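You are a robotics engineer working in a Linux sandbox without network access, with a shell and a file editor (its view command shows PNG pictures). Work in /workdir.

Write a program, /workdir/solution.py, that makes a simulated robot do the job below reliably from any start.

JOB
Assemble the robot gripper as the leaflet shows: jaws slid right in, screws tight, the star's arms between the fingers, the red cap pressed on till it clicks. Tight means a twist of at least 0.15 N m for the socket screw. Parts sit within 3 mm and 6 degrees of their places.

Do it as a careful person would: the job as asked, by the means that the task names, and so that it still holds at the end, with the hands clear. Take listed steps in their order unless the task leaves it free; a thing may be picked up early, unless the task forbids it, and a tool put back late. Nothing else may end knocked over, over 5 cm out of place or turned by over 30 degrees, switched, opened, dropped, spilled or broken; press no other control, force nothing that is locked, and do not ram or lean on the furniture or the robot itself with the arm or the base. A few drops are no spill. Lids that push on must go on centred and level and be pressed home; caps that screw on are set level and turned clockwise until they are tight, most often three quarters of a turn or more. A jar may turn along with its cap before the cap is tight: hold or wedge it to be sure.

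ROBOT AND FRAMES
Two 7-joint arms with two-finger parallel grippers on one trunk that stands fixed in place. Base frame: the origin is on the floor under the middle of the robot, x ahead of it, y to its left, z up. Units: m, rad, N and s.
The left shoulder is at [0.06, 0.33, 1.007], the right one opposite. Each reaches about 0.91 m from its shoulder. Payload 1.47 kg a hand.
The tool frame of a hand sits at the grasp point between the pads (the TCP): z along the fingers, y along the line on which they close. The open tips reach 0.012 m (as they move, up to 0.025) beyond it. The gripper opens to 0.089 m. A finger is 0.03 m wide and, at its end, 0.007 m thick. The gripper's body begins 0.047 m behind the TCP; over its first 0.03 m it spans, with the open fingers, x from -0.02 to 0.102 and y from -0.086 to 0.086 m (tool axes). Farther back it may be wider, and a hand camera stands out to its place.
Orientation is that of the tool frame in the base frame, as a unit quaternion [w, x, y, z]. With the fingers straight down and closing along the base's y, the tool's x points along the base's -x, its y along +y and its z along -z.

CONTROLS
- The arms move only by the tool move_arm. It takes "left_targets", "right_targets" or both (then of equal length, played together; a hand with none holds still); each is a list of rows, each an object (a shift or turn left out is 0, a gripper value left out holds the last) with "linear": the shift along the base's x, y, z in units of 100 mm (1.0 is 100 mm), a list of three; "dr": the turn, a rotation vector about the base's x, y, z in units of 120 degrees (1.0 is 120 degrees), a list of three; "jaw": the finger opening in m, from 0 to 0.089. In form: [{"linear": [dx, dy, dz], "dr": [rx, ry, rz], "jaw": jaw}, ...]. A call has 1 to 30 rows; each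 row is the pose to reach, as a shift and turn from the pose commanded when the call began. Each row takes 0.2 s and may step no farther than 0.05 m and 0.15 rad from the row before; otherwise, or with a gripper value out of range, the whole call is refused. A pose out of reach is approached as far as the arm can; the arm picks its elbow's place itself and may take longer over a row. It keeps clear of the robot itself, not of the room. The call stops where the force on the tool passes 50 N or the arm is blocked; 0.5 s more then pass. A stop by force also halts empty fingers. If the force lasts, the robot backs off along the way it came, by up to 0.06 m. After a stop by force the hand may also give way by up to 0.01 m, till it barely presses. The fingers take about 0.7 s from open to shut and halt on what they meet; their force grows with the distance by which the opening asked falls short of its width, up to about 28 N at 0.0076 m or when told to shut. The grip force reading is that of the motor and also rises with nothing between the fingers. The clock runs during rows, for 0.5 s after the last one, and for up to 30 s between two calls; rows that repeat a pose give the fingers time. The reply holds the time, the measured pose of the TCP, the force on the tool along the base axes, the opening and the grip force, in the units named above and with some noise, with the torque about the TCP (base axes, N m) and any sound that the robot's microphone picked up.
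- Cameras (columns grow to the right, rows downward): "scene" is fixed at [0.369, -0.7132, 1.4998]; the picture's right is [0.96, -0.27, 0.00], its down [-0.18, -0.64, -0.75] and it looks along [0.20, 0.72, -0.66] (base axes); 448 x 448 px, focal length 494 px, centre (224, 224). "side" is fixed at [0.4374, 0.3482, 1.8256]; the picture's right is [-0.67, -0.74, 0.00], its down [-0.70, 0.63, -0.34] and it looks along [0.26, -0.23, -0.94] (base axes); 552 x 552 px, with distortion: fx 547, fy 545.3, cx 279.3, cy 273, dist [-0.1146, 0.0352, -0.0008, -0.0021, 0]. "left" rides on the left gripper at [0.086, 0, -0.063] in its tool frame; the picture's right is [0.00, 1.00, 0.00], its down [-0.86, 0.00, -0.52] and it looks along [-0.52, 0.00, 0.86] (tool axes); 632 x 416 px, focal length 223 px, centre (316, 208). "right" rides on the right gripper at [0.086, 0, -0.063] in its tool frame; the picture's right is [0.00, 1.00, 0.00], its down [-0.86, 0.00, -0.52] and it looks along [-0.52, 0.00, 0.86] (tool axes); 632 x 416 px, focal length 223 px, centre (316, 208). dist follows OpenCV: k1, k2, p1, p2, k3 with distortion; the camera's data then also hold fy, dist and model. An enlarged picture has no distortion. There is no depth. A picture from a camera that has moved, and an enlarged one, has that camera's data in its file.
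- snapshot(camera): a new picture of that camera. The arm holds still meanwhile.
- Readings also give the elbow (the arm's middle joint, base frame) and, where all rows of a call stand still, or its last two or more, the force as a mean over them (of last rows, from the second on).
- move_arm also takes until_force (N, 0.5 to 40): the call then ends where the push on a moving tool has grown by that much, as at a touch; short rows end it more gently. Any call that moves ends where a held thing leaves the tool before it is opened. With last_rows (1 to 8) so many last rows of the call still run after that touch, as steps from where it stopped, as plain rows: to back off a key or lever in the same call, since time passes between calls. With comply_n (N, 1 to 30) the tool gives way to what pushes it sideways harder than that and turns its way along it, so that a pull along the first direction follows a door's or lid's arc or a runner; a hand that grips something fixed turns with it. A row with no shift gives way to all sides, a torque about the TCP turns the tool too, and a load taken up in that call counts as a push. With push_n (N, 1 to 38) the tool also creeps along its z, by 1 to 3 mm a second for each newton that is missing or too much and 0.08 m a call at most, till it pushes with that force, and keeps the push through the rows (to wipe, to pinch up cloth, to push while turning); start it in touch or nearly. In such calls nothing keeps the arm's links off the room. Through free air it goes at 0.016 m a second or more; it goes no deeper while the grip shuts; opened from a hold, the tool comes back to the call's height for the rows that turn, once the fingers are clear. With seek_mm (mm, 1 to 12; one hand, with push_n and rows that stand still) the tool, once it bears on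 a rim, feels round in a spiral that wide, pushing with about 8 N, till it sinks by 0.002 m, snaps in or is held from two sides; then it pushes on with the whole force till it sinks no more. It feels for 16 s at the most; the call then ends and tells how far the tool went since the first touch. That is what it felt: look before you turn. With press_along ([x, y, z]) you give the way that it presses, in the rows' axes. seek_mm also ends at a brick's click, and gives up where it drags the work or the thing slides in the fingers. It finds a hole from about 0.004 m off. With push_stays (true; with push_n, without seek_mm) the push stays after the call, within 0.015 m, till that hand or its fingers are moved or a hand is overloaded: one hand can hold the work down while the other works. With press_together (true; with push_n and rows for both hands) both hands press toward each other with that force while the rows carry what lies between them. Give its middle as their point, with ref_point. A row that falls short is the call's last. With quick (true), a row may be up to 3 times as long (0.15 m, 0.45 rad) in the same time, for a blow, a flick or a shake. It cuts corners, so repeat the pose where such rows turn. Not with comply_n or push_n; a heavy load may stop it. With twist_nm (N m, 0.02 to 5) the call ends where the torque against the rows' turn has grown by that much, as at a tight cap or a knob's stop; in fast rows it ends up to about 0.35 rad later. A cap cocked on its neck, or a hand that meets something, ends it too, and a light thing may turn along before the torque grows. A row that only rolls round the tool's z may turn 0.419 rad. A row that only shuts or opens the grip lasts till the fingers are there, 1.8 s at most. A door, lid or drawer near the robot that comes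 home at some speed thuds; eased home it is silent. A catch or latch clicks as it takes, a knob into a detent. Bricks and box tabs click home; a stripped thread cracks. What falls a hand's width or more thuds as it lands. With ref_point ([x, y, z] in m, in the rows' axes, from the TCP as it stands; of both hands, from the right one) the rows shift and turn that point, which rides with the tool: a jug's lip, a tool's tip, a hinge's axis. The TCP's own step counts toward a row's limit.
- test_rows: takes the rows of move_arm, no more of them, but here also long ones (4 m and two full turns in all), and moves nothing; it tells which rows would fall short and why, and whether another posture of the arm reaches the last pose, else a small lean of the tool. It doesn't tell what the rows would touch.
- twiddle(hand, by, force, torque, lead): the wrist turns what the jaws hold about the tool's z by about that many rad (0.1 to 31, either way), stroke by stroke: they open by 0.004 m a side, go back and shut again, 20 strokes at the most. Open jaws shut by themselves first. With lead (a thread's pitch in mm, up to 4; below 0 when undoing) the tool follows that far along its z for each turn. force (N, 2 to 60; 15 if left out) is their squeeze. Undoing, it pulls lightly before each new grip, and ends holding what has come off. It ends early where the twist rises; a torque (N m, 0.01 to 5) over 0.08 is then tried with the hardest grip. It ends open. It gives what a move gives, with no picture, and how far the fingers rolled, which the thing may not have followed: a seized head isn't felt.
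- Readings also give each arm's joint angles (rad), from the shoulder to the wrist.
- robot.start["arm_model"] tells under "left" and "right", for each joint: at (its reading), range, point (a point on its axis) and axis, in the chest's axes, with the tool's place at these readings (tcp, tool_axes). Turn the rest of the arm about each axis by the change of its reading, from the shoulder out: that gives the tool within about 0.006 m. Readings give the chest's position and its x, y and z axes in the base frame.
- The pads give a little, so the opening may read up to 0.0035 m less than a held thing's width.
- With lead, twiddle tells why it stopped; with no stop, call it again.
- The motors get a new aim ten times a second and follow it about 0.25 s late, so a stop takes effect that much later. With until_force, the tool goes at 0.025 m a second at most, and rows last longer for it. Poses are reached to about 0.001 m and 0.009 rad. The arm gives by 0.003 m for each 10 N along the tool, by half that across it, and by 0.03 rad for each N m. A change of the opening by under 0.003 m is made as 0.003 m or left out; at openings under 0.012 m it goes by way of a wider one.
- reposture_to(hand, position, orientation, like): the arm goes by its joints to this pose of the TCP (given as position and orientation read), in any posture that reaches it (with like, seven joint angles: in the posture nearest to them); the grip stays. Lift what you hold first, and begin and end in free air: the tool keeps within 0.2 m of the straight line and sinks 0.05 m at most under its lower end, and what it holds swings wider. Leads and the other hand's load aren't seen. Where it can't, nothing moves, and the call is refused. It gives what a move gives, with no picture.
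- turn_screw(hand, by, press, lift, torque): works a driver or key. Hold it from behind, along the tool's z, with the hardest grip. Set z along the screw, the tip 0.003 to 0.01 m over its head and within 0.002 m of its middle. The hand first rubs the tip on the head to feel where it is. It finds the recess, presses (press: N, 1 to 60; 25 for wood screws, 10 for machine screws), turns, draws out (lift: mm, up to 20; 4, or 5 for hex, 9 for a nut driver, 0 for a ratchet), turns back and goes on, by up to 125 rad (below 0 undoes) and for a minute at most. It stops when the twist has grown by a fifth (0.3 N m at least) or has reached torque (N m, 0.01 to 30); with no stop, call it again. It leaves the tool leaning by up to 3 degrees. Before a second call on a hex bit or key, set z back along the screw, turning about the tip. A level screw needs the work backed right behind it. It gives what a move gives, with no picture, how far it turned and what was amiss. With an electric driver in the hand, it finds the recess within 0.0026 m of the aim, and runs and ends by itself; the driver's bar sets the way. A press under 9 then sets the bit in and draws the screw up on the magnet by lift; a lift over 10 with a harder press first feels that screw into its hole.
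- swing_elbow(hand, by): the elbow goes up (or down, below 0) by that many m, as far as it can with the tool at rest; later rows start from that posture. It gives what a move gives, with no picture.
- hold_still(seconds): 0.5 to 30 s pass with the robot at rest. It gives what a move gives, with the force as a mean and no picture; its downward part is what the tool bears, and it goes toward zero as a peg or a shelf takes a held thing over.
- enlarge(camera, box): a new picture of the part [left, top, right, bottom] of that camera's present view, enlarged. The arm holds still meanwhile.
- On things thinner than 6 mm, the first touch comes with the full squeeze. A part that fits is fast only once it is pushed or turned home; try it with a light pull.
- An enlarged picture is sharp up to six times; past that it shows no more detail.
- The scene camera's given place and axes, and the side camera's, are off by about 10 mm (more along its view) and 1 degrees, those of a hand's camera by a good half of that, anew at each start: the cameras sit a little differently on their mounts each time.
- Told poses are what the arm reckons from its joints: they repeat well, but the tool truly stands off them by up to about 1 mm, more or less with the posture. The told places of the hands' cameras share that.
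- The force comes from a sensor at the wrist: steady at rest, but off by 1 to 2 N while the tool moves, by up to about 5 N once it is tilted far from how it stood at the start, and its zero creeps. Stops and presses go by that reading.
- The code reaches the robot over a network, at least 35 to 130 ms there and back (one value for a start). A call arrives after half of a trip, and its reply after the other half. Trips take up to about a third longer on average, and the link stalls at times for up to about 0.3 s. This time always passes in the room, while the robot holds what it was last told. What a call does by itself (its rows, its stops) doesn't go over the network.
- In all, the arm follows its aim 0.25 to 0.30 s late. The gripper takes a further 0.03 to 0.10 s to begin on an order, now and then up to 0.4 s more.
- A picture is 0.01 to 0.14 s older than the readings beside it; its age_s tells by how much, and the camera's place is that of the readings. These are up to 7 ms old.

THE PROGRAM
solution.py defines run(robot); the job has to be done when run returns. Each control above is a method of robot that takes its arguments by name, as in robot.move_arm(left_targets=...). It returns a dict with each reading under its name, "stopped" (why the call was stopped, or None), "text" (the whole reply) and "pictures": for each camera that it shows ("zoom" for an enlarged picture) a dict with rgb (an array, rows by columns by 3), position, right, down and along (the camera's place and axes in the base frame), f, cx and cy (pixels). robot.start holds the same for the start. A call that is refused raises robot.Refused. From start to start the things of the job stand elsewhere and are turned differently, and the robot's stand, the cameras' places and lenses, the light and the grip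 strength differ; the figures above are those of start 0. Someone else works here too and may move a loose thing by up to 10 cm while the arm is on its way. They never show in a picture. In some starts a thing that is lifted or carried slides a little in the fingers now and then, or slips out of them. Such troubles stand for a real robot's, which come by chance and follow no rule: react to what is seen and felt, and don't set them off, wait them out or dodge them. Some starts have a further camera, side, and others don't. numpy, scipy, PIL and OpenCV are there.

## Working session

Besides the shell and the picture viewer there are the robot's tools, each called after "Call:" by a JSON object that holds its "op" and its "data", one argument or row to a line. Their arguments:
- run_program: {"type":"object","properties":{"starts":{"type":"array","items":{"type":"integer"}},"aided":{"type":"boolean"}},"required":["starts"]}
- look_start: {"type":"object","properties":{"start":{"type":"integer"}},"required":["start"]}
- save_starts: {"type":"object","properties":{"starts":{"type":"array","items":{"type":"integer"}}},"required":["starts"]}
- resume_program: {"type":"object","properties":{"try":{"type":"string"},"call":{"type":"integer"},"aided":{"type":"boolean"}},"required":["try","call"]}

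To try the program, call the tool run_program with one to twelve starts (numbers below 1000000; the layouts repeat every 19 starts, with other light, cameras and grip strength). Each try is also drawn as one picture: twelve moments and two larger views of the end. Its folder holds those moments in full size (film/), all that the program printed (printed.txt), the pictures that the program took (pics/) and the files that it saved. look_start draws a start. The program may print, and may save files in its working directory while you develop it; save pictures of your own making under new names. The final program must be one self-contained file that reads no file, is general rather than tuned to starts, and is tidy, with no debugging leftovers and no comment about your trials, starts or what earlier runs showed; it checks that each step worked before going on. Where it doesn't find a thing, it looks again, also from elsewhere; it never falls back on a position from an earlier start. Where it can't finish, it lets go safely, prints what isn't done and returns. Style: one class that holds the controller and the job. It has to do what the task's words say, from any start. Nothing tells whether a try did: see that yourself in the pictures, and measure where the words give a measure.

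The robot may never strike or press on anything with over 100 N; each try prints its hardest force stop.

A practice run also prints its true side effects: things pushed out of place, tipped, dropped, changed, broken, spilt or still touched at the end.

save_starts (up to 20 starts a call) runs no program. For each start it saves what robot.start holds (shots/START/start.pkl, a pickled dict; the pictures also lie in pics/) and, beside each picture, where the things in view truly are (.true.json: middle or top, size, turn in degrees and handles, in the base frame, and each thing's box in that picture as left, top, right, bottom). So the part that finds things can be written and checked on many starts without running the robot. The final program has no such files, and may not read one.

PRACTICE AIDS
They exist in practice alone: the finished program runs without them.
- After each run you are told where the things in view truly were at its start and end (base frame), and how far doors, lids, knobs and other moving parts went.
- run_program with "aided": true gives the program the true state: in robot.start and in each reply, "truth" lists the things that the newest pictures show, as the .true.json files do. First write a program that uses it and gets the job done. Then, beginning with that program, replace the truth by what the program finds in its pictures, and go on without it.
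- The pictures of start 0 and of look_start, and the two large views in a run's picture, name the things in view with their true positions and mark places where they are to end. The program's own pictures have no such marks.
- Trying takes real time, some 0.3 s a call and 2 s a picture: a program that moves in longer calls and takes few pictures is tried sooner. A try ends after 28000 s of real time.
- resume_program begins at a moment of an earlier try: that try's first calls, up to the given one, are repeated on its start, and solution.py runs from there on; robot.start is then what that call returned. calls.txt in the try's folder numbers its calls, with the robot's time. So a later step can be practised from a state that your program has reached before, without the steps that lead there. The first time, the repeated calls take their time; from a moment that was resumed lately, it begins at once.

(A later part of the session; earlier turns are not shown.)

```bash
cd /workdir && cat src/f_survey.py
```

```text
    # ------------------------------------------------------------ finding things

    def scene(self, *but):
        """All known things but the given ones, as (model, pose). A held thing's place is where it was taken from."""
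        held = {id(arm.held): arm.tool @ arm.grip for arm in self.arms.values() if arm.held}
        return self.clutter + [(thing.shape, held.get(id(thing), thing.place)) for thing in self.things
                               if not any(thing is other for other in but)]

    def each(self, kind, fitted=None):
        return [thing for thing in self.things if thing.kind == kind and fitted in (None, thing.fitted)]

    def add(self, kind, place):
        self.things.append(Record(kind=kind, shape=self.models[kind], place=place, fitted=kind == "body", seat=None,
                                  tight=False))
        return self.things[-1]

    def find_body(self):
        arm = self.arms["left"]
        self.working = arm.name
        for x, y in ((0.58, 0.1), (0.45, 0.0), (0.72, 0.0), (0.55, -0.15), (0.55, 0.3)):
            place, match = spot_body(self.look_down(arm, x, y), self.models["body"])
            self.note("body", place[:3, 3], match) #DEV
            if match > 0.45:
                self.body = self.add("body", place)
                return
        raise RuntimeError("the gripper's body is not to be seen")

    def calibrate(self):
        """Each camera looks at its own fingertips and, from all round, at the body."""
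        around = carry(self.body.place, np.array([(x, y, z) for x, y in arc(0.07, 0, 360) for z in (0.04, 0.085)]))
        seen = []
        for arm in self.arms.values():
            for start in (4.3, 4.0, 4.6):
                views = []
                for yaw in start - 1.4 * np.arange(4):
                    tool = tool_pose(self.body.place[:3, 3] + UP * 0.19, yaw * arm.side)
                    self.travel(arm, self.within_reach(arm, tool))
                    views.append(self.look(arm, around))
                    if len(views) == 2:
                        tips = [self.look(arm, carry(arm.tool, grid([-15, 15], [-28, 28], [-22, 26]) * MM))]
                arm.mount = rigid(np.mean([view.mount for view in views], 0))
                self.shift_frame(arm, np.zeros(3), views + tips)
                tips[0].screens = []
                arm.mount_error, place, match = fit_mount(tips, views, self.models["fingertip"], self.body.shape,
                                                          self.body.place)
                self.note("mount", arm.name, arm.mount_error[:3, 3] / MM, place[:3, 3], match) #DEV
                if match.min() > 0.45:
                    break
                arm.mount_error = np.eye(4)
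            else:
                raise RuntimeError(f"the {arm.name} camera could not be calibrated")
            seen.append(place)
        self.body.place = nudged(seen[0], (seen[1] - seen[0])[:3, 3] / 2, turn_between(*seen) / 2)
        self.bench = self.body.place[2, 3]
        for arm, place in zip(self.arms.values(), seen):
            self.shift_frame(arm, (self.body.place - place)[:3, 3])

    def take_stock(self):
        """Looks over the whole bench, each time from other spots, and finds anew all that isn't fitted."""
        middle, views = self.body.place[:3, 3], []
        offset = (0, 0.04, -0.04, 0.08, -0.08)[self.surveys % 5]
        self.surveys += 1
        for arm in sorted(self.arms.values(), key=lambda arm: arm.name != self.working):
            spots = [(-0.02, 0.05), (0.17, 0.13), (0.0, 0.27), (-0.17, 0.14), (-0.15, 0.42), (0.15, 0.42)]
            for x, y in spots if arm.name == self.working else spots[::-1]:
                views.append(self.look_down(arm, middle[0] + x + offset, middle[1] + arm.side * (y + offset)))
        self.things = [thing for thing in self.things if thing.fitted or thing.kind in ("rack", "holder")]
        self.clutter = []
        self.survey = survey_of(views, middle - (0.36, 0.75, 0), (0.78, 1.5, 0.17), self.scene())
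        self.clutter = self.survey.stands
        for kind, count in STOCK.items():
            for place in self.find(kind, count - len(self.each(kind))):
                explain(self.survey, self.models[kind], place)
                self.adopt(self.add(kind, place))
        self.clutter = self.clutter + strangers(self.survey)
        self.survey = Record(inland=self.survey.inland, corner=self.survey.corner)

    def find(self, kind, count):
        """The poses of up to so many things in the survey or on their seats. A close look judges doubtful finds."""
        shape, judged = self.models[kind], []
        seated = [(0, seat.host.place @ seat.offset) for seat in self.seats(kind) if seat.host.fitted]
        for score, place in find_things(self.survey, shape, count, self.scene()) + seated:
            if sum(each[0] > SURE for each in judged) == count:
                break
            first = score #DEV
            arm = min(self.arms.values(),
                      key=lambda arm: norm(place[:3, 3] - arm.shoulder) - 0.1 * (arm.name == self.working))
            if norm(place[:3, 3] - arm.shoulder) > REACH:
                continue
            if score <= SURE:
                place, match, views = self.measure(arm, shape, place, np.pi, self.scene())
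                marred = np.mean([blemish(view, shape, place, self.scene()) for view in views])
                buried = self.room(self.scene(), carry(place, shape.skin)).min() < -3.5 * MM
                score = match + 0.4 * (score - 0.5) - 0.6 * marred - 0.3 * buried
            judged.append((score, place))
            self.note("found", kind, first, score, place[:3, 3], place[2, 2]) #DEV
        return [place for score, place in sorted(judged, key=lambda each: -each[0])[:count] if score > 0.2]

    def adopt(self, thing):
        """Counts a thing as fitted if it was found on one of its seats."""
        for seat, place in itertools.product(self.seats(thing.kind), alike(thing.shape, thing.place)):
            error = inv(seat.host.place @ seat.offset) @ place
            limits = (45 if thing.kind == "jaw" else 5, 5, 10 if thing.kind == "screw" else 5)
            if all(abs(error[:3, 3]) / MM < limits) and norm(turn_between(error, np.eye(4))) < 15 * DEG:
                thing.place, thing.seat, thing.fitted = place, seat, True
                return

    def free_spots(self, thing):
        """Bare places on the bench with room around them: one for both arms and one for each."""
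        cells = np.argwhere(self.survey.inland[::3, ::3, None] > 20) * 3
        points = self.survey.corner + cells * CELL
        room = np.minimum(clearance(self.scene(thing), points + UP * 0.02, 0.12),
                          self.survey.inland[cells[:, 0], cells[:, 1]] * CELL)
        far = np.array([norm((points - arm.shoulder - (0.47, 0, 0))[:, :2]) for arm in self.arms.values()])
        both = norm(points[:, :2] - (0.5, 0))
        return [points[np.argmax(np.log(np.maximum(room - 0.03, 1e-6)) - 25 * away ** 2)] for away in (both, *far)]

    def stops(self, thing):
        """Where a thing can be left to be gripped anew, as (seat, place): on the bench, a screw also in the rack
        and the key, turned any way, in its holder."""
        stops = [(None, pose(spot) @ place) for spot in self.free_spots(thing) for rest in thing.shape.rests
                 for place in spun(rest.place, 12, np.zeros(3)) if rest.steady]
        for host in self.each({"screw": "rack", "key": "holder"}.get(thing.kind)):
            top = host.shape.high[2]
            for hole in host.shape.solids[0].holes:
                if clearance(self.scene(host, thing), carry(host.place @ hole.at, UP * [[top + 3 * MM]]))[0] > 0.01:
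                    stops += [(Record(kind=thing.kind, host=host, offset=offset, depth=top - 4 * MM), host.place @ offset)
                              for offset in spun(hole.at @ mm(z=4), 12)]
        return stops

    def goals(self, thing, seats):
        """Where a thing is to go, as (seat, place). A flat one that lies upside down is let go on its edge just
        over the bench, turned so far that it tips the right way up."""
        shape = thing.shape
        if shape.high[2] < 0.7 * shape.radius and thing.place[2, 2] < -0.5:
            tipped = [mm(ry=angle) @ pose(-shape.middle) for angle in (-66, 66)]
            return [(None, raised(pose(spot) @ place, 0.02 - lowest(shape, place))) for spot in self.free_spots(thing)
                    for each in tipped for place in spun(each, 12, np.zeros(3))]
        return [(seat, place) for seat in seats for place in alike(shape, self.release_place(seat))]

    # ------------------------------------------------------------ planning grasps

    def room(self, obstacles, points):
        return np.minimum(clearance(obstacles, points, 10 * MM), points[:, 2] - self.bench)

    @staticmethod
    def crowding(there, higher):
        """The cost of having so little room at the grasp and just above it."""
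        cost = np.exp(-np.maximum(there, 0) / (1.2 * MM)) + 1.5 * np.exp(-np.maximum(higher, 0) / (2.5 * MM))
        return np.where(np.minimum(there, higher) > 0.6 * MM, cost, np.inf)

    @staticmethod
    def forearm_clear(arm, tools, obstacles):
        """For which tool poses the forearm, which comes down as the hand leans, passes over the things."""
        flange = tools[:, :3, 3] - arm.length * tools[:, :3, 2]
        back = (arm.shoulder - flange) * (1, 1, 0)
        back /= norm(back)[:, None]
        return np.all([clearance(obstacles, flange + back * way, ARM_RADIUS) >= ARM_RADIUS for way in (0.09, 0.18)], 0)

    def rough_costs(self, grasps, stops, obstacles, gap):
        """By arm, grasp and (seat, place): the strain of holding a thing so, there and on its way out.
        By grasp and place: the least crowding of the hand."""
        places = np.array([place for _, place in stops])
        ways = np.array([pose((place[:3, 0] if seat and seat.kind == "jaw" else UP)
                              * max(seat.depth + HOVER if seat else 0.085, 0.05)) for seat, place in stops])
        strain = np.full((2, len(grasps), len(places)), np.inf, np.float32)
        crowding = strain[0].copy()
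        for (width, _), batch in itertools.groupby(range(len(grasps)),
                                                   lambda g: (grasps[g].width, g * len(places) // 5000)):
            batch = np.array(list(batch))
            tools = places @ np.array([grasps[g].tool for g in batch])[:, None]
            corners = hand_corners(round((width + 2 * gap) / MM))
            lowest = (tools[..., 2, :3] @ corners.T).min(2) + tools[..., 2, 3]
            g, p = np.nonzero((tools[..., 2, 2] < -np.cos(MOST_LEAN)) & (lowest > self.bench))
            tools = tools[g, p]
            lean = np.arccos(np.clip(-tools[:, 2, 2], -1, 1))
            for costs, arm in zip(strain, self.arms.values()):
                cost = self.strain(arm, np.array([tools, ways[p] @ tools])).max(0) + lean ** 2
                costs[batch[g], p] = np.where(self.forearm_clear(arm, tools, obstacles), cost, np.inf)
            fair = np.isfinite(strain[:, batch[g], p].min(0))
            points = (corners @ tools[fair, :3, :3].swapaxes(1, 2) + tools[fair, None, :3, 3]).reshape(-1, 3)
            crowding[batch[g[fair]], p[fair]] = self.crowding(*(
                self.room(obstacles, points + UP * height).reshape(-1, len(corners)).min(1) for height in (0, 6 * MM)))
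        return strain, crowding

    def exact_crowding(self, grasp, stop, obstacles, gap):
        """The crowding of the whole hand on its way to a (seat, place) and up from it, and its tightest spot.
        It costs extra if the camera can't see the thing beforehand."""
        (seat, place), hand = stop, hand_model(round((grasp.width + 2 * gap) / MM))
        tool = target = place @ grasp.tool
        before = tool @ pose(-UP * (grasp.depth + 0.01))
        way = [raised(tool, height * MM) for height in (0, 6, 25, 55, 90)]
        if seat and seat.kind == "jaw":
            way += [pose(place[:3, 0] * (seat.depth + HOVER) * share) @ tool for share in (0.25, 0.5, 0.75, 1)]
            before = target = way.pop()
        points = np.array([carry(each, hand.points) for each in (*way, before, raised(before, 0.04))])
        room = self.room(obstacles, points.reshape(-1, 3)).reshape(len(points), -1) - hand.margins
        cost = self.crowding(room[0].min(), room[1:].min())
        if np.isfinite(cost) and (not seat or seat.kind == "jaw"):
            cost += 2 * screened(carry(target, UP * [[0.018]]), carry(before, LENS), obstacles, 0)[0]
        return cost, points.reshape(-1, 3)[room.argmin()]

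    def revise(self, crowding, grasps, stops, g, p, obstacles, gap):
        """Makes one entry of a table of crowding exact. A clash rules out all entries that cover the same spot."""
        crowding[g, p], spot = self.exact_crowding(grasps[g], stops[p], obstacles, gap)
        if np.isinf(crowding[g, p]):
            hand = hand_model(round((grasps[g].width + 2 * gap) / MM))
            same = np.array([[grasp.width == grasps[g].width] for grasp in grasps])
            g, p = np.nonzero(np.isfinite(crowding) & same)
            tools = np.array([grasp.tool for grasp in grasps])[g]
            spots = np.array([carry(inv(place), spot) for _, place in stops])[p]
            covered = distance(hand.solids, np.einsum("ni,nij->nj", spots - tools[:, :3, 3], tools[:, :3, :3])) < 0
            crowding[g[covered], p[covered]] = np.inf

    def proven(self, costs, crowding, grasps, stops, obstacles, gap):
        """A table of crowding that holds only exact entries, one for each of the most promising grasps."""
        exact = np.full_like(crowding, np.inf)
        for _ in range(150):
            done = np.isfinite(exact).any(1, keepdims=True)
            open_costs = np.where(done, np.inf, costs + crowding)
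            g, p = np.unravel_index(open_costs.argmin(), exact.shape)
            if np.isinf(open_costs[g, p]) or done.sum() >= 40:
                break
            self.revise(crowding, grasps, stops, g, p, obstacles, gap)
            exact[g, p] = crowding[g, p]
        return exact

    def plan(self, thing, seats, arm=None):
        """Chooses the arm, the grasp and where to take a thing: to one of its seats or, if no grasp serves
        both ends, to a place on the bench from which one does."""
        shape, obstacles = thing.shape, self.scene(thing)
        if thing.kind not in self.grasps:
            self.grasps[thing.kind] = grasps_of(shape, GRIP_FACES[thing.kind])
        grasps, arms = self.grasps[thing.kind], list(self.arms.values())
        holds = np.array([grasp.cost for grasp in grasps])
        starts = [(None, place) for place in alike(shape, thing.place)]
        ends = self.goals(thing, seats) or [(None, thing.place)]
        end_strain, end_crowding = self.rough_costs(grasps, ends, obstacles, 2.5 * MM)
        best = Record(cost=np.inf)
        for gap, by_stages in ((5 * MM, False), (2.5 * MM, False), (4 * MM, True), (2 * MM, False)):
            if by_stages:
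                stops = self.stops(thing)
                strain, crowding = self.rough_costs(grasps, stops, obstacles, 5 * MM)
                last_leg = (holds + (strain + crowding).min((0, 2)))[:, None] + end_strain.min(0)
                sure = self.proven(last_leg, end_crowding, grasps, ends, obstacles, 2.5 * MM)
                direct = onward = (end_strain + sure).min(2)
                for _ in range(3):
                    later = (strain + crowding + (holds + onward)[..., None]).min((0, 1)) + 1
                    onward = np.minimum(direct, (strain + crowding + later).min(2))
                ends = ends + stops
                end_strain, end_crowding = np.dstack([end_strain, strain + later]), np.hstack([end_crowding, crowding])
            strain, crowding = self.rough_costs(grasps, starts, obstacles, gap)
            extra = holds + 1.5 * MM / gap + np.array([[0.5 * (arm is not None and each is not arm)] for each in arms])
            exact = set()
            while len(exact) < 600:
                costs = extra + (strain + crowding).min(2) + (end_strain + end_crowding).min(2)
                a, g = np.unravel_index(costs.argmin(), costs.shape)
                s, e = (strain[a, g] + crowding[g]).argmin(), (end_strain[a, g] + end_crowding[g]).argmin()
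                if costs[a, g] >= best.cost - 0.15:
                    break
                self.revise(crowding, grasps, starts, g, s, obstacles, gap)
                if np.isfinite(crowding[g, s]):
                    self.revise(end_crowding, grasps, ends, g, e, obstacles, 2.5 * MM)
                exact.add((a, g, s, e))
                cost = extra[a, g] + strain[a, g, s] + crowding[g, s] + end_strain[a, g, e] + end_crowding[g, e]
                if cost < best.cost:
                    best = Record(cost=cost, arm=arms[a], grasp=grasps[g], gap=gap, start=starts[s][1],
                                  seat=ends[e][0], end=ends[e][1])
            self.note("  plan pass", gap, len(grasps), len(exact), best.cost) #DEV
            if best.cost < 6:
                break
        if np.isinf(best.cost):
            raise RuntimeError(f"there is no way to take hold of the {thing.kind}")
        best.final = any(best.seat is seat for seat in seats)
        best.likeness = inv(best.end) @ (self.release_place(best.seat) if best.final else best.end)
        return best
```

```bash
cd /workdir && cat src/e_motion.py
```

```text
# ---------------------------------------------------------------- the job

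STOCK = {"rack": 1, "holder": 1, "key": 1, "star": 1, "piston": 1, "finger": 3, "jaw": 3, "sleeve": 1, "cover": 1,
         "cap": 1, "screw": 3, "dowel": 3}
# In the leaflet's order: what each part sits on, its poses there, how far (mm) it goes in and how much of that
# way it may be left to slide by itself.
SEATS = {
    "sleeve": ("body", [mm(z=40)], 45, 6),
    "piston": ("body", [mm(z=40)], 45, 15),
    "jaw": ("body", [mm(rz=a) @ mm(38.5, 0, 66) for a in THIRDS], 48, 6),
    "cover": ("piston", [mm(z=45)], 66, 31),
    "dowel": ("jaw", [mm(14.5, 0, 19)], 12, 7.5),
    "finger": ("jaw", [mm(5.5, 0, 30.9)], 10, 5),
    "screw": ("finger", [mm(-10.5, 0, -0.9)], 14, 8),
    "key": ("holder", [mm(z=4, rz=90)], 45, 15),
    "star": ("piston", [mm(z=88, rz=60)], 23, 13),
    "cap": ("piston", [mm(z=102)], 9, 4.5),
}
# How much play (mm along and degrees about its own axes) a thing has in its place, and where it may stray to.
PLAY = {
    "holder": (2, 2, 1, 0, 0, 1), "rack": (2, 2, 1, 0, 0, 1),
    "sleeve": (0.5, 0.5, 3, 0, 0, 0), "piston": (0.4, 0.4, 0.3, 0.6, 0.6, 0),
    "jaw": (1.5, 0.5, 0, 0, 0, 1.5), "cover": (1, 1, 1, 0, 0, 0), "dowel": (0.5, 0.5, 1, 0, 0, 0),
    "finger": (1.5, 1, 0.2, 0, 0, 3), "screw": (1, 1, 1, 0, 0, 0), "key": (1, 1, 2, 1, 1, 4),
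    "star": (0.7, 0.7, 1, 0, 0, 4), "cap": (0.5, 0.5, 2, 0, 0, 0),
}
STRAYS = {
    "jaw": [mm(x) for x in (-8, -4, 4, 8, 12, 16, 20)],
    "finger": [mm(x) for x in (-8, -4, 4, 8, 12, 16, 20)] + [mm(9, rz=a) @ mm(-9) for a in (-20, -10, 10, 20)],
    "screw": [mm(z=z) for z in (-4, -2, 2, 4)],
    "star": [mm(rz=a) for a in range(-60, 60, 6)],
    "cap": [mm(z=4), mm(z=8)],
}
HOVER = 12 * MM
BERTH = 22 * MM
SIDESTEPS = np.array([(0, 0), (0, 0), (-1, 0), (0, 1), (0, -1), (1, 0), (-0.7, 0.7), (-0.7, -0.7)]) * 0.8 * MM
SLEEVE_AIM = np.array([-0.7, 0]) * MM
SLEEVE_FALL = 27 * MM
SCREW_CIRCLE = 33.5 * MM
SCREW_HEAD = 27.8 * MM
SCREW_LEAD = 1.25 * MM / (2 * np.pi)
SOCKET = 3.8 * MM
KEY_HANDLE = mm(z=114)
KEY_HOVER = 40 * MM
BACKLASH = 7 * DEG
TIGHT = 0.3
HEX = 60 * DEG
MOST_STEPS = 90
MOST_SETBACKS = 5
MOST_LEAN = 62 * DEG
REACH = 0.91
OVERHEAD = 1.06
OVERHEAD_LEAN = (0, -15 * DEG, 0)


class GripperAssembly:
    """The controller of both arms and the job."""

    def __init__(self, robot):
        self.robot = robot
        self.models = build_models()
        self.grasps = {}
        self.arms = {hand: self.describe_arm(hand) for hand in HANDS}
        self.things = []
        self.clutter = []
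        self.surveys = self.setbacks = 0
        self.stock_known = self.reviewed = False
        self.body = self.bench = self.survey = self.reply = None
        self.working = "left"
        self.read(robot.start)
        for arm in self.arms.values():
            arm.sent, arm.mount = arm.tool, inv(arm.tool) @ arm.lens.told

    # ------------------------------------------------------------ arms

    def describe_arm(self, hand):
        start = self.robot.start
        chain = start["arm_model"][hand]
        points, axes = np.array(chain["point"]), np.array(chain["axis"])
        forearm = points[4] - points[3]
        side = 1 if hand == "left" else -1
        return Record(
            name=hand, side=side, shoulder=points[0] + start["chest position"],
            upper=norm(points[3] - points[0]), fore=norm(forearm),
            crook=np.arccos(abs(forearm @ axes[4]) / norm(forearm)),
            wrist_offset=norm(np.cross(chain["tcp"] - points[5], axes[6])),
            length=abs((chain["tcp"] - points[5]) @ axes[6]),
            park=tool_pose((0.38, 0.55 * side, OVERHEAD), np.pi, OVERHEAD_LEAN),
            lens=make_view(start["pictures"][hand]), mount_error=np.eye(4), base_error=np.zeros(3),
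            bias=np.zeros(3), held=None, grip=None, shunned=[])

    def read(self, reply):
        self.reply = reply
        for hand, arm in self.arms.items():
            w, x, y, z = reply[f"{hand}_orientation"]
            arm.told = np.array(reply[f"{hand}_position"])
            arm.tool = pose(arm.told + arm.bias, Rotation.from_quat([x, y, z, w]).as_rotvec())
            arm.force = np.array(reply[f"{hand}_ft_force"])
            arm.torque = np.array(reply[f"{hand}_torque"])
            arm.opening = reply[f"{hand}_gripper_width"]
            arm.joints = np.array(reply[f"{hand}_joint angles"])
        return reply

    @staticmethod
    def posture(arm, tools):
        """The elbow-up posture for tool poses: its spare reach, wrist bend, wrist roll and first joints."""
        along = tools[..., :3, 2]
        flange = tools[..., :3, 3] - arm.length * along - arm.shoulder
        forearm = flange / norm(flange)[..., None]
        for _ in range(4):
            outward = forearm - (forearm * along).sum(-1, keepdims=True) * along
            outward /= norm(outward)[..., None] + 1e-9
            wrist = flange - arm.wrist_offset * outward
            span = np.clip(norm(wrist), 0.1, arm.upper + arm.fore - 1e-6)
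            rise = np.arcsin(wrist[..., 2] / norm(wrist))
            lift = rise + np.arccos((arm.upper ** 2 + span ** 2 - arm.fore ** 2) / (2 * arm.upper * span))
            dip = rise - np.arccos((arm.fore ** 2 + span ** 2 - arm.upper ** 2) / (2 * arm.fore * span)) - arm.crook
            bearing = np.arctan2(wrist[..., 1], wrist[..., 0])
            forearm = np.stack([np.cos(dip) * np.cos(bearing), np.cos(dip) * np.sin(bearing), np.sin(dip)], -1)
        return Record(spare=arm.upper + arm.fore - norm(wrist), bearing=bearing, lift=lift, dip=dip,
                      wrist=wrist + arm.shoulder, bend=np.arccos(np.clip((forearm * along).sum(-1), -1, 1)),
                      roll=np.arctan2((outward * tools[..., :3, 1]).sum(-1), (outward * tools[..., :3, 0]).sum(-1)))

    def strain(self, arm, tools):
        """How awkward tool poses are for an arm; infinite where it can't take them."""
        aim = self.posture(arm, tools)
        cost = (0.5 * np.exp((0.007 - aim.spare) / 0.008) + 0.03 * aim.roll ** 2 + np.exp((0.45 - aim.bend) / 0.12)
                + 0.2 * aim.bearing ** 2)
        for tool in arm.shunned:
            cost = cost + 3 * np.exp(-(((tools - tool) / (0.7, 0.7, 0.7, 0.07)) ** 2).sum((-2, -1)))
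        apart = norm((aim.wrist - arm.shoulder * (1, -1, 1))[..., :2]) > 0.36
        return np.where((aim.spare > 0.007) & (abs(aim.roll) < 2.75) & (aim.bend > 0.33) & (aim.bend < 1.9)
                        & (aim.wrist[..., 0] > arm.shoulder[0] + 0.12) & apart, cost, np.inf)

    @staticmethod
    def failure(arm, tool, words):
        """The error to raise where something went wrong at a pose; later plans avoid that pose if they can."""
        arm.shunned.append(tool)
        return RuntimeError(words)

    def within_reach(self, arm, tool):
        """The pose, leaned outward as far as it takes to reach it."""
        outward = (tool[:3, 3] - arm.shoulder) * (1, 1, 0)
        axis = np.cross(outward / norm(outward), UP)
        for _ in range(25):
            if self.posture(arm, tool).spare > 0.006:
                break
            tool = nudged(tool, turn=axis * 2 * DEG)
        return tool

    @staticmethod
    def aim(arm):
        """The pose last commanded; the arm comes to rest some tenths of a millimetre off it."""
        return pose(arm.bias) @ arm.sent

    def path(self, arm, goals, step, turn_step):
        """Poses through the goals, a row apart, turning the way that keeps the wrist inside its range."""
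        start = self.aim(arm)
        now = self.posture(arm, start)
        roll = arm.side * arm.joints[6]
        wound = now.bearing + roll + wrap(now.roll - roll)
        poses = []
        for goal in goals:
            then = self.posture(arm, goal)
            (lean, yaw), (last_lean, last_yaw) = lean_and_yaw(start), lean_and_yaw(goal)
            expected = then.bearing + then.roll - wound
            turn = expected + wrap(last_yaw - yaw - expected)
            if abs(wrap(turn)) < 0.15:
                turn = wrap(turn)
            shift = goal[:3, 3] - start[:3, 3]
            count = int(max(norm(shift) / step, np.hypot(turn, norm(last_lean - lean)) / turn_step)) + 1
            poses += [tool_pose(start[:3, 3] + share * shift, yaw + share * turn, lean + share * (last_lean - lean))
                      for share in np.arange(1, count + 1) / count]
            start, wound = goal, wound + turn
        return poses

    def play(self, arm, poses, jaw=None, **options):
        """Sends poses as rows, in as many calls as it takes. Gives why it stopped, or None."""
        while poses:
            line = [self.aim(arm)]
            while poses and len(line) <= 30 and norm(turn_between(line[0], poses[0])) < 2.9:
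                line, poses = line + poses[:1], poses[1:]
            rows = [{"linear": ((row - line[0])[:3, 3] / 0.1).tolist(),
                     "dr": (turn_between(line[0], row) / (120 * DEG)).tolist()} for row in line[1:]]
            if jaw is not None:
                rows[0]["jaw"] = float(np.clip(jaw, 0, 0.089))
            stopped = self.read(self.robot.move_arm(**{f"{arm.name}_targets": rows}, **options))["stopped"]
            if stopped:
                passed = [between(a, b, share) for a, b in zip(line, line[1:]) for share in np.linspace(0, 1, 13)]
                reached = min(passed, key=lambda each: separation(each, arm.tool))
                line, poses = [reached if "row's line" in stopped else arm.tool], []
            arm.sent = pose(-arm.bias) @ line[-1]
            if arm.held and (arm.opening < 3 * MM or "left the tool" in (stopped or "")):
                lost, arm.held = arm.held, None
                self.set_opening(arm, arm.opening + 5 * MM)
                raise RuntimeError(f"the {lost.kind} slipped out of the fingers")
        return self.reply["stopped"]

    def move(self, arm, *goals, step=0.045, turn_step=0.135, rest=0, **options):
        poses = self.path(arm, goals, step, turn_step)
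        return self.play(arm, poses + poses[-1:] * rest, **options)

    def go(self, arm, *goals, **options):
        """A move that nothing should stop."""
        if self.move(arm, *goals, **options):
            raise self.failure(arm, arm.tool, f"the {arm.name} hand met something")

    def arrive(self, arm, *goals, **options):
        """Goes through free air and comes to rest. Where the arm then stands also tells where its aim lies."""
        self.go(arm, *goals, rest=2, **options)
        astray = separation(self.aim(arm), arm.tool) > 2.5 * MM
        if astray: self.note("  astray", self.apart(np.eye(4), self.aim(arm), arm.tool), arm.force, arm.joints) #DEV
        arm.sent = pose(-arm.bias) @ between(self.aim(arm), arm.tool, 1 if astray else 0.3)
        if astray:
            self.go(arm, goals[-1], rest=2)
            if separation(goals[-1], arm.tool) > 0.03:
                arm.sent = pose(-arm.bias) @ arm.tool
                raise self.failure(arm, goals[-1], f"the {arm.name} arm falls short of its goal")

    def set_opening(self, arm, opening):
        self.play(arm, [self.aim(arm)], jaw=opening)

    def reposture(self, arm, tool):
        """Takes the arm to a pose by its joints, with the elbow up and the shoulder facing its way."""
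        aim = self.posture(arm, tool)
        like = [-arm.side * aim.bearing, 1.39 - aim.lift, 0, aim.lift - aim.dip + 0.18, 0, aim.bend,
                arm.side * aim.roll]
        x, y, z, w = Rotation.from_matrix(tool[:3, :3]).as_quat()
        self.read(self.robot.reposture_to(hand=arm.name, position=(tool[:3, 3] - arm.bias).tolist(),
                                          orientation=[w, x, y, z], like=[float(angle) for angle in like]))
        arm.sent = pose(-arm.bias) @ arm.tool

    def skyline(self):
        """The height over which a hand passes above everything but the leaflet."""
        held = [arm.held for arm in self.arms.values()]
        tops = [carry(thing.place, thing.shape.hull)[:, 2].max() for thing in self.things
                if not any(thing is other for other in held)]
        return 0.028 + max(*tops, self.body.place[2, 3] + self.models["key"].high[2])

    def aloft(self, arm, tool):
        """The pose, raised till the hand is over the skyline."""
        for _ in range(2):
            rise = self.skyline() - carry(tool, hand_corners(20))[:, 2].min()
            tool = self.within_reach(arm, raised(tool, max(rise, 0)))
        return tool

    def low_way(self, arm, goal):
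        """Poses from over the hand to over a goal, no higher than it takes to give the things on the way a berth."""
        obstacles = self.scene(arm.held)
        points = np.r_[hand_model(round(arm.opening / MM)).points[::9], carry(arm.grip, arm.held.shape.skin[::5])]
        tools = [self.within_reach(arm, tool) for tool in (self.aim(arm), *self.path(arm, [goal], 0.015, 0.12))]
        heights = []
        for tool in tools:
            cloud = carry(tool, points)
            rises = self.bench + BERTH + np.arange(0, 0.2, 0.01) - cloud[:, 2].min()
            room = clearance(obstacles, (cloud + rises[:-1, None, None] * UP).reshape(-1, 3), BERTH)
            blocked = np.flatnonzero(room.reshape(-1, len(cloud)).min(1) < BERTH)
            heights.append(tool[2, 3] + rises[max(blocked, default=-1) + 1])
        heights = ndimage.grey_dilation(heights, structure=-0.015 * np.array([3, 2, 1, 0, 0, 0, 1, 2, 3]), mode="nearest")
        heights = np.minimum(np.maximum.accumulate([tools[0][2, 3], *heights])[1:],
                             np.maximum.accumulate([goal[2, 3], *heights[::-1]])[:0:-1])
        return [self.within_reach(arm, raised(tool, height - tool[2, 3])) for tool, height in zip(tools, heights)]

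    def travel(self, arm, goal):
        """Up, across and down to a pose, with the other arm out of the way. A load is carried low and gently."""
        if self.working != arm.name:
            self.park(self.arms[self.working])
        self.working = arm.name
        way = self.low_way(arm, goal) if arm.held else [self.aloft(arm, self.aim(arm)), self.aloft(arm, goal)]
        if arm.held: self.note("  way", np.array([tool[2, 3] for tool in way[::3]]) * 100) #DEV
        self.arrive(arm, way[0], *way, way[-1], goal, step=0.022 if arm.held else 0.045)

    def park(self, arm):
        """Takes an arm out of the way, and brings its elbow back up if it has wandered."""
        self.travel(arm, arm.park)
        if abs(arm.joints[2]) > 0.5:
            self.reposture(arm, arm.park)

    # ------------------------------------------------------------ pictures

    def calibrated(self, arm, view):
        """Sets a hand camera's view by the calibration, with the hand's own fingers as screens."""
        view.tool = pose(arm.base_error) @ view.told @ inv(arm.mount)
        view.camera = view.tool @ arm.mount @ arm.mount_error
        view.screens = [(self.models["fingertip"], view.tool @ place) for place in fingertip_poses(view.opening)]
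        return view

    def look(self, arm, points):
        """A picture from the hand's camera, enlarged to the given points."""
        size = arm.lens.size
        spots = np.clip(pixels(arm.lens, carry(inv(arm.tool @ arm.mount @ arm.mount_error), points)), 0, size)
        half = size / 2 * np.clip(((np.ptp(spots, axis=0) + 16) / size).max(), 1 / 6, 0.95)
        middle = np.clip((spots.min(0) + spots.max(0)) / 2, half, size - half)
        frame = np.round(np.r_[middle - half, middle + half]).astype(int).tolist()
        view = make_view(self.robot.enlarge(camera=arm.name, box=frame)["pictures"]["zoom"])
        view.opening, view.mount = arm.opening, inv(pose(-arm.bias) @ arm.tool) @ view.told
        arm.tool = self.calibrated(arm, view).tool
        arm.bias = view.tool[:3, 3] - arm.told
        return view

    def look_down(self, arm, x, y):
        """A wide view of the bench from high above a spot."""
        tool = self.within_reach(arm, tool_pose((np.clip(x - 0.04, 0.36, 0.76), y, OVERHEAD), np.pi, OVERHEAD_LEAN))
        if self.things:
            self.travel(arm, tool)
        else:
            self.go(arm, tool, rest=1)
        return self.look(arm, carry(arm.tool @ arm.mount, np.array([[-0.9, -0.9, 1], [0.9, 0.25, 1]])))

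    def shift_frame(self, arm, shift, views=()):
        """Corrects where the hand is taken to be: the arm's own reckoning errs a little with its posture."""
        arm.base_error, arm.bias, arm.tool = arm.base_error + shift, arm.bias + shift, pose(shift) @ arm.tool
        for view in views:
            self.calibrated(arm, view)
```

```bash
cd /workdir && cat src/b_models.py; cat dev_hooks.py inject.py e1.py
```

```text
# ---------------------------------------------------------------- the things of the job (mm)

THIRDS = (0, 120, 240)
SIDE_ON = mm(rx=90)


def sector(half_slot, outer, flare_at, flare):
    """The land between two of the body's slots; its slot walls flare towards the rim."""
    rim, hub = np.arcsin((half_slot + flare) / outer) / DEG, np.arcsin(half_slot / 24.35) / DEG
    mirrored = carry(mm(rz=120), np.array([flare_at, -half_slot, 0]))[:2]
    return [(flare_at, half_slot), *arc(outer, rim, 120 - rim), mirrored, *arc(24.35, 120 - hub, hub, count=9)]


def rounded(half_x, half_y, radius):
    return [point for k, (x, y) in enumerate(((1, 1), (-1, 1), (-1, -1), (1, -1)))
            for point in arc(radius, 90 * k, 90 * k + 90, (x * (half_x - radius), y * (half_y - radius)), 3)]


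def nosed(half_width, chamfer_x, chamfer_y):
    side = [(-23.45, half_width - chamfer_y), (-23.45 + chamfer_x, half_width), (23.45, half_width)]
    return side + [(x, -y) for x, y in side[::-1]]


def tongue(half_width, back, front, radius):
    side = [(half_width, back), *arc(radius, 0, 90, (half_width - radius, front - radius), 4)]
    return side + [(-x, z) for x, z in side[::-1]]


def build_models():
    """Each model stands on its origin with z up, as it does in the finished gripper; x points outward."""
    star_arm = [(7, -5.9), *arc(9.3, -141, 141, (50, 0), 11), (7, 5.9)]
    return {
        "body": model([
            box((-74, 74), (-74, 74), (0, 12), drawn=False),
            rod(50, 12, 29, drawn=False),
            rod(62.4, 28, 42, drawn=False),
            solid([(24.3, 41), (62.4, 41), (62.4, 66), (24.3, 66)]),
            *[solid(sector(15.67, 62.4, 55.5, 1.7), (66, 74.9), at=mm(rz=a)) for a in THIRDS],
            *[solid(sector(10.7, 52.75, 46.2, 1.85), (74.9, 84.8), at=mm(rz=a)) for a in THIRDS],
            *[rod(6.4, 12, 18, at=mm(x, y)) for x in (-61, 61) for y in (-61, 61)],
            *[rod(6, 62, 80, at=mm(z=47, rz=a) @ mm(ry=90), drawn=False) for a in (150, 210)],
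        ], spacing=2.0),
        "sleeve": model([solid([(19.5, 0), (23.6, 0), (23.6, 23), (22.6, 24), (20.5, 24), (19.5, 23)])],
                        "yellow", 1.5, folds=0, flips=True),
        "piston": model([solid([(0, 0), (18.85, 0), (18.85, 22), (17.9, 23), (15, 23), (15, 43), (14, 44), (6.95, 44),
                                (6.95, 87), (6, 88), (4.5, 88), (4.5, 109.5), (3, 111), (0, 111)])],
                        "bright", 1.5, folds=0),
        "jaw": model([
            solid(nosed(14.9, 3.9, 2.9), (0, 7.9)),
            solid(nosed(9.9, 2.9, 1.9), (7.9, 18)),
            box((-14.4, 23.45), (-9.9, 9.9), (10, 30.9), holes=[bore(5.3, 19, 30.9, 0.8, at=mm(14.5)),
                                                                bore(4.2, 19, 30.9, 0.8, at=mm(-5))]),
        ], "black", 1.5),
        "cover": model([solid([(7.9, 0), (22.5, 0), (22.5, 2.3), (12, 2.3), (12, 13.8), (11, 14.8), (7.9, 14.8)])],
                       "blue", 1.5, folds=0),
        "dowel": model([solid([(0, 0), (4, 0), (5, 1), (5, 21), (4, 22), (0, 22)])], "bright", 0.8,
                       folds=0, flips=True),
        "finger": model([
            box((-19.6, 20), (-11.9, 11.9), (0, 12.9), holes=[bore(4.5, -3, 12.9, 1, at=mm(-10.5))]),
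            solid([(2.3, 12.9), (20, 12.9), (20, 40), (11, 61.7), (2.3, 61.7)], (-11.9, 11.9), at=SIDE_ON),
            box((0.9, 2.3), (-8.8, 8.8), (44.3, 59.7)),
        ], "bright", 1.5),
        "screw": model([solid([(0, 0), (3.3, 0), (4, 0.7), (4, 20), (6.5, 20), (6.5, 27.8), (3.7, 27.8), (3.7, 24),
                               (0, 24)])], "black", 0.8, folds=0),
        "star": model([
            solid([(4.95, 0), (10.1, 0), (10.1, 13.9), (4.95, 13.9)]),
            *[solid(star_arm, (0, 3.6), at=mm(rz=a)) for a in THIRDS],
        ], "yellow", 1.5, folds=3),
        "cap": model([solid([(0, 10), (4.7, 10), (4.7, 0), (10, 0), (10, 12.8), (7, 15.8), (0, 15.8)])], "red",
                     folds=0),
        "key": model([
            solid(arc(3.4, 30, 330, count=6), (0, 89)),
            solid([(0, 88.5), (4.9, 88.5), (8.5, 105), (0, 105)]),
            *soft_box((38, 10.15, 10.15), 4.8, mm(z=114)),
        ], "yellow", 1.5, folds=2),
        "tip": model([solid(arc(3.4, 30, 330, count=6), (0, 12)), rod(3.5, 11, 30, drawn=False)], spacing=0.3),
        "socket": model([solid(arc(3.55, 30, 330, count=6), (20, 24))], spacing=0.3),
        "holder": model([solid(rounded(21.9, 21.9, 3), (0, 49.3), holes=[bore(4, 4, 49.3, 1)]),
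                         box((-8.9, 8.9), (-38, 38), (0, 3))], "bright", 2.0, folds=2),
        "rack": model([solid(rounded(34.9, 57.4, 4), (0, 21.6),
                             holes=[bore(5, 4, 21.6, 1, at=mm(x, y)) for x in (-20, 20) for y in (-40, 0, 40)]),
                       box((-8.9, 8.9), (-73.4, 73.4), (0, 3))], "bright", 2.0, folds=2),
        "fingertip": model([
            solid(tongue(14.6, -38.6, -1.4, 2.9), (-2.1, 0), at=SIDE_ON),
            solid(tongue(15.7, -39.8, 0, 3.7), (-7, -2.1), at=SIDE_ON),
            solid(tongue(7.9, -50, -7.1, 7.2), (-13.8, -7), at=SIDE_ON),
            rod(6, -13.2, 13.2, at=mm(0, 10.7, -45.9, ry=90)),
            solid([(1, -43), (17, -43), (38, -60), (38, -80), (-14, -80), (-14, -62)], (-12.5, 12.5),
                  at=mm(rz=90) @ SIDE_ON, drawn=False),
        ], spacing=1.1),
    }


# Opposite faces to grip by: a frame midway between them with its y across, the width between them,
# and the faces' extent along that frame's x and z.
GRIP_FACES = {
    "sleeve": [(mm(), 47.2, (0, 0), (1, 23.5))],
    "piston": [(mm(), 13.9, (0, 0), (45, 87)), (mm(), 37.7, (0, 0), (1, 22))],
    "jaw": [(mm(), 19.8, (-13, 22), (9, 30.5)), (mm(4.5, rz=90), 37.9, (-9, 9), (19, 30.5)),
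            (mm(rz=90), 46.9, (-8, 8), (0, 17)), (mm(z=15.45, rx=90), 30.9, (-13, 22), (-9, 9))],
    "cover": [(mm(), 24, (0, 0), (3, 14)), (mm(), 45, (0, 0), (-1, 3))],
    "dowel": [(mm(), 10, (0, 0), (1, 21)), (mm(z=11, rx=90), 22, (-3, 3), (-3, 3))],
    "finger": [(mm(), 23.8, (3, 14), (2, 60)), (mm(0.2, rz=90), 39.6, (-11, 11), (0, 12.5)),
               (mm(11.15, rz=90), 17.7, (-11, 11), (14, 40))],
    "screw": [(mm(), 13, (0, 0), (20, 27.5)), (mm(), 8, (0, 0), (1, 19)), (mm(z=13.9, rx=90), 27.8, (-3, 3), (-3, 3))],
    "star": [(mm(), 21.5, (0, 0), (4, 13.5)), (mm(), 11.8, (10, 42), (0, 3.6))],
    "cap": [(mm(), 20, (0, 0), (0, 12.8))],
    "key": [(mm(rz=90), 76, (-5, 5), (109, 119)), (mm(rz=90), 5.9, (0, 0), (60, 75))],
}


# ---------------------------------------------------------------- the robot's hand

FINGERS_DOWN = mm(ry=180)
LENS = np.array([86, 0, -63]) * MM
ARM_RADIUS = 0.085


def tip_reach(opening):
    """How far the fingertips stand beyond the TCP: their links swing on an arc."""
    return np.sqrt(0.055 ** 2 - (opening / 2 - 0.009) ** 2) - 0.0299


def fingertip_poses(opening):
    return [mm(rz=side) @ pose((0, opening / 2, tip_reach(opening))) for side in (0, 180)]


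@functools.lru_cache(maxsize=None)
def hand_model(opening_mm):
    """The hand and wrist in the tool frame: solids, points all over them and the extra room that each point needs."""
    half, tip, heel = opening_mm / 2, tip_reach(opening_mm * MM) / MM, 62 + 0.27 * opening_mm
    pads = [solid(outline, span, at=place @ SIDE_ON) for place in fingertip_poses(opening_mm * MM)
            for outline, span in ((tongue(15.7, -40, 0, 3.7), (-7, 0)), (tongue(7.9, -40, -7.1, 7.2), (-13.8, -6)))]
    links = [(half + 1, tip - 40), (half + 17, tip - 40), (half + 40, tip - 52), (heel, tip - 60), (heel, -75),
             (5, -75), (5, -47)]
    bulk = [*[solid(links, (-15, 15), at=mm(rz=a) @ SIDE_ON) for a in (-90, 90)],
            solid([(-19.5, -46.5), (27.5, -46.5), (36, -140), (36, -150), (-36, -150), (-36, -140)], (-50, 50),
                  at=SIDE_ON),
            solid([(73, -77), (97, -62), (108, -83), (35, -125), (35, -112), (77, -86)], (-15, 15), at=SIDE_ON),
            box((-55, -25), (-45, 45), (-116, -79)),
            rod(40, -190, -145),
            rod(ARM_RADIUS / MM, -340, -185)]
    fine, rough = skin_of(pads, 3 * MM), skin_of(bulk, 8 * MM)
    return Record(solids=pads + bulk, points=np.r_[fine, rough], margins=np.repeat((0, 3 * MM), (len(fine), len(rough))))


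def tool_pose(position, yaw, lean=(0, 0, 0)):
    return pose(position, lean) @ pose(turn=UP * yaw) @ FINGERS_DOWN


def lean_and_yaw(tool):
    lean = swing(-UP, tool[:3, 2])
    return lean, heading((pose(turn=-lean) @ tool @ FINGERS_DOWN)[:3, 0])


def grasps_of(shape, faces):
    """Ways to hold a model: the tool's pose in the model's frame, the width, and how poor the hold is."""
    grasps = []
    pitches = [*range(-165, 181, 15), -22, -11, -7, 7, 11, 22]
    offsets = (3.5, 7, 10, 13, 15.5, 18, 21, 24)[:8 if shape.folds else 6]
    offsets = [0] + [side * offset for side in (1, -1) for offset in offsets]
    for (frame, width, across, heights), pitch in itertools.product(faces, pitches):
        if shape.folds == 0 and (pitch < 0 if across == (0, 0) else pitch != 90):
            continue
        tool = frame @ FINGERS_DOWN @ mm(ry=pitch)
        face = carry(inv(tool) @ frame, grid(np.linspace(*across, 9), [0], np.linspace(*heights, 61)) * MM) / MM
        pads = hand_model(round(width + 2)).points[::3]
        pads = pads[pads[:, 2] > -0.06]
        for depth, offset in itertools.product((4, 5, 6.5, 8, 10, 13, 15.5, 18, 22, 28)[width > 10:], offsets):
            tip = face[:, 2].min() + depth
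            covered = face[face[:, 2] < tip - 1]
            centre = covered[:, 0].mean() + offset
            contact = covered[abs(covered[:, 0] - centre) < 13.5]
            length = norm(np.ptp(contact, axis=0)) if len(contact) else 0
            held = tool @ pose((centre * MM, 0, tip * MM - tip_reach(width * MM)))
            if length < 3.5 or tip > face[:, 2].max() + 5 or any(
                    clearance([(shape, inv(held @ mm(z=-back)))], pads, MM).min() < 0.4 * MM for back in (0, 12)):
                continue
            cost = (5 / length) ** 2 + 3 / length + 0.4 * (offset / 10) ** 2 + 1.5 * (np.ptp(heights) < 5)
            grasps += [Record(tool=held @ mm(rz=side), width=width * MM, depth=depth * MM, cost=cost)
                       for side in (0, 180)]
    return grasps


def alike(shape, place, count=24):
    """The poses in which a model looks just as in this one."""
    folds = shape.folds or count
    flips = [np.eye(4), nudged(np.eye(4), turn=(0, np.pi, 0), pivot=shape.middle)][:1 + shape.flips]
    return [place @ mm(rz=360 * k / folds) @ flip for flip in flips for k in range(folds)]


@functools.lru_cache(maxsize=None)
def hand_corners(opening_mm):
    """The few points of the hand that are the first to meet something."""
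    opening = opening_mm * MM
    pad = np.r_[grid([-15.7, 15.7], [0.5, 7], [-3.5, -20]), grid([-12, -4, 4, 12], [0.5, 7], [0]),
                grid([-5, 5], [13.8], [-9]), grid([-15, 15], [17], [-42]), grid([0], [40], [-52])] * MM
    bulk = np.r_[grid([-22, 0, 30], [-50, -25, 0, 25, 50], [-44]), grid([-55], [-45, 0, 45], [-79]), [(97, 0, -60)],
                 [(x, y, -185) for x, y in arc(ARM_RADIUS / MM, 0, 315, count=8)]] * MM
    return np.concatenate([carry(place, pad) for place in fingertip_poses(opening)] + [bulk])


import pickle, time, traceback, os, resource
np.set_printoptions(precision=3, suppress=True, linewidth=220)
KIND={'bronze guide sleeve':'sleeve','piston':'piston','blue chip cover':'cover','black base jaw':'jaw','dowel pin':'dowel','aluminium finger':'finger','brass pusher star':'star','socket screw':'screw','tee handle hex key':'key','red retaining cap':'cap'}
class Proxy:
    def __init__(s, robot): s.r, s.n, s.start, s.Refused, s.truth, s.log = robot, 0, robot.start, robot.Refused, robot.start.get('truth'), open('replies.txt', 'w')
    def __getattr__(s, name):
        def call(**kw):
            s.n += 1; out = getattr(s.r, name)(**kw); s.truth = out.get('truth') or s.truth
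            if name not in ('enlarge', 'snapshot'): print('##', s.n, name, {k: (len(v) if k.endswith('targets') else v) for k, v in kw.items()}, out['text'].replace('\n', ' | '), file=s.log, flush=True)
            return out
        return call
class Dev(GripperAssembly):
    shots = 0
    def note(s, *a):
        def f(x):
            if isinstance(x, (float, np.floating)): return f'{x:.4f}' if abs(x) < 0.1 else f'{x:.2f}'
            if isinstance(x, np.ndarray): return '[' + ' '.join(f'{v:.3f}' if abs(x).max() < 1.2 and x.size == 3 and x[2] > 0.7 else f'{v:.2f}' if abs(x).max() < 1 else f'{v:.1f}' for v in x.ravel()) + ']'
            return str(x)
        with open('out.txt', 'a') as o: print(f"{s.reply['clock']:.0f}s #{s.robot.n}", *map(f, a), file=o)
    def apart(s, axes, a, b): return np.r_[(b - a)[:3, 3] @ axes[:3, :3] / MM, turn_between(a, b) @ axes[:3, :3] / DEG]
    def sounds(s): return [l for l in s.reply['text'].split('\n') if 'sound' in l.lower() or 'hear' in l.lower()] or ''
    def truth(s, kind, place):
        c = [t for t in s.robot.truth or [] if KIND.get(t['name']) == kind]
        if not c: return ''
        t = min(c, key=lambda t: norm(t['centre'] - place[:3, 3])); return f"truth {t['centre']} yaw {t['yaw']} tilt {t['tilt']} {t['foot_top_z']}"
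    def show(s, views, shape, place, screens=()):
        for view in views:
            im = (255 * (view.rgb / 255.) ** 0.7).astype(np.uint8)
            for u, v in pixels(view, carry(inv(view.camera) @ place, visible_edges(view, shape, place, screens)[0])): cv2.circle(im, (int(u * 16), int(v * 16)), 18, (255, 0, 255), -1, cv2.LINE_AA, 4)
            s.shots += 1; name = f'o{s.robot.n:04d}_{s.shots % 10}'; cv2.putText(im, name, (3, 16), 0, 0.6, (255, 255, 0), 2); cv2.imwrite(name + '.jpg', im[..., ::-1])
            kind = [k for k, m in s.models.items() if m is shape]
            with open('views.pkl', 'ab') as o: pickle.dump(dict(n=s.robot.n, kind=kind, place=place, png=cv2.imencode('.jpg', view.rgb, [cv2.IMWRITE_JPEG_QUALITY, 97, cv2.IMWRITE_JPEG_SAMPLING_FACTOR, cv2.IMWRITE_JPEG_SAMPLING_FACTOR_444])[1], camera=view.camera, f=view.f, centre=view.centre, tool=getattr(view, 'tool', None), opening=getattr(view, 'opening', 0), things=[(t.kind, t.place, t.fitted) for t in s.things]), o)
    def peek(s, arm, screw):
        if not s.robot.truth: return ''
        s.robot.enlarge(camera=arm.name, box=[216, 60, 416, 300]); return s.truth('screw', screw.place) + s.truth('jaw', screw.place)
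    def checkpoint(s, tag):
        s.note('CHECK', tag, time.strftime('%H:%M:%S'), 'cpu', int(time.process_time()), 'MB', resource.getrusage(0).ru_maxrss // 1000)
        for t in s.things: t.shape = None
        pickle.dump(dict(new=1, flags=(s.stock_known, s.reviewed), things=s.things, misses=[], surveys=s.surveys, clutter=s.clutter, working=s.working, survey=Record(inland=s.survey.inland, corner=s.survey.corner),
                         arms={h: dict(mount=a.mount, mount_error=a.mount_error, base_error=a.base_error, bias=a.bias, grip=a.grip, held=a.held, sent=a.sent) for h, a in s.arms.items()}, start={k: v for k, v in s.first.items() if k in ('arm_model', 'chest position')} | {'pictures': {h: {**s.first['pictures'][h], 'rgb': np.broadcast_to(np.uint8(0), s.first['pictures'][h]['rgb'].shape).shape} for h in HANDS}}), open(f'state_{s.robot.n}.pkl', 'wb'))
        for t in s.things: t.shape = s.models[t.kind]
def make(robot):
    p = Proxy(robot); st = None
    if RESUME:
        st = pickle.load(open(RESUME, 'rb')); [q.update(rgb=np.zeros(q['rgb'], np.uint8)) for q in st['start']['pictures'].values() if isinstance(q['rgb'], tuple)]; p.n = int(RESUME.split('_')[-1][:-4])
        p.start = {**p.hold_still(seconds=0.5), **st['start']}
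    j = Dev(p); j.first = p.start
    if st:
        if 'new' in st:
            j.things, j.misses, j.surveys = st['things'], st['misses'], st['surveys']; j.stock_known, j.reviewed = st.get('flags', (True, False))
            for t in j.things:
                t.shape = j.models[t.kind]
                if t.seat: t.seat.offset = min(SEATS[t.kind][1], key=lambda o: abs(o - t.seat.offset).sum())
            for h, a in j.arms.items(): vars(a).update({'mount': mm(86, 0, -63) @ mm(ry=-31.11) @ mm(rz=90), **st['arms'][h]})
        else:
            for t in st['things']: vars(j.add(t['kind'], t['place'])).update(t)
            for h, a in j.arms.items(): a.mount_error, a.base_error, a.bias, a.grip, held = st['arms'][h]
        j.body = j.things[0]; j.bench = j.body.place[2, 3]; j.clutter, j.working, j.survey = st['clutter'], st['working'], st['survey']
        if hasattr(j.survey, 'bare'): j.survey.inland = 3 * ndimage.distance_transform_edt(j.survey.bare)
        j.read(p.start)
    return j
def run(robot):
    j = make(robot)
    try: (EXPERIMENT or Dev.work)(j)
    except Exception: j.note(traceback.format_exc()[-1500:]); print('FAILED')
def inject(j, wanted):
    travel = j.travel; rng = np.random.default_rng(int(j.reply['left_position'][0] * 1e4))
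    def patched(arm, goal):
        if arm.held and wanted(arm.held.kind):
            if j.working != arm.name: j.park(j.arms[j.working])
            way = j.low_way(arm, goal); k = rng.integers(len(way)); j.go(arm, *way[:k + 1], step=0.022)
            j.note('INJECT', arm.held.kind, k / len(way), (arm.tool @ arm.grip)[:3, 3])
            lost, arm.held = arm.held, None
            j.set_opening(arm, arm.opening + 8 * MM)
            raise RuntimeError(f'injected drop of the {lost.kind}')
        travel(arm, goal)
    j.travel = patched
def inject(j, wanted):
    travel = j.travel; rng = np.random.default_rng(int(j.reply['left_position'][0] * 1e4))
    def patched(arm, goal):
        if arm.held and wanted(arm.held.kind):
            if j.working != arm.name: j.park(j.arms[j.working])
            way = j.low_way(arm, goal); k = rng.integers(len(way)); j.go(arm, *way[:k + 1], step=0.022)
            j.note('INJECT', arm.held.kind, k / len(way), (arm.tool @ arm.grip)[:3, 3])
            lost, arm.held = arm.held, None
            j.set_opening(arm, arm.opening + 8 * MM)
            raise RuntimeError(f'injected drop of the {lost.kind}')
        travel(arm, goal)
    j.travel = patched
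def EXPERIMENT(j):
    todo = {'key', 'star', 'cap', 'cover', 'piston'}
    def wanted(kind):
        if kind not in todo or (kind in ('cover', 'piston') and j.body.place[0, 3] > 0.69) or (kind == 'key' and not all(s.tight for s in j.each('screw'))): return False
        todo.remove(kind); return True
    inject(j, wanted); j.work()
```

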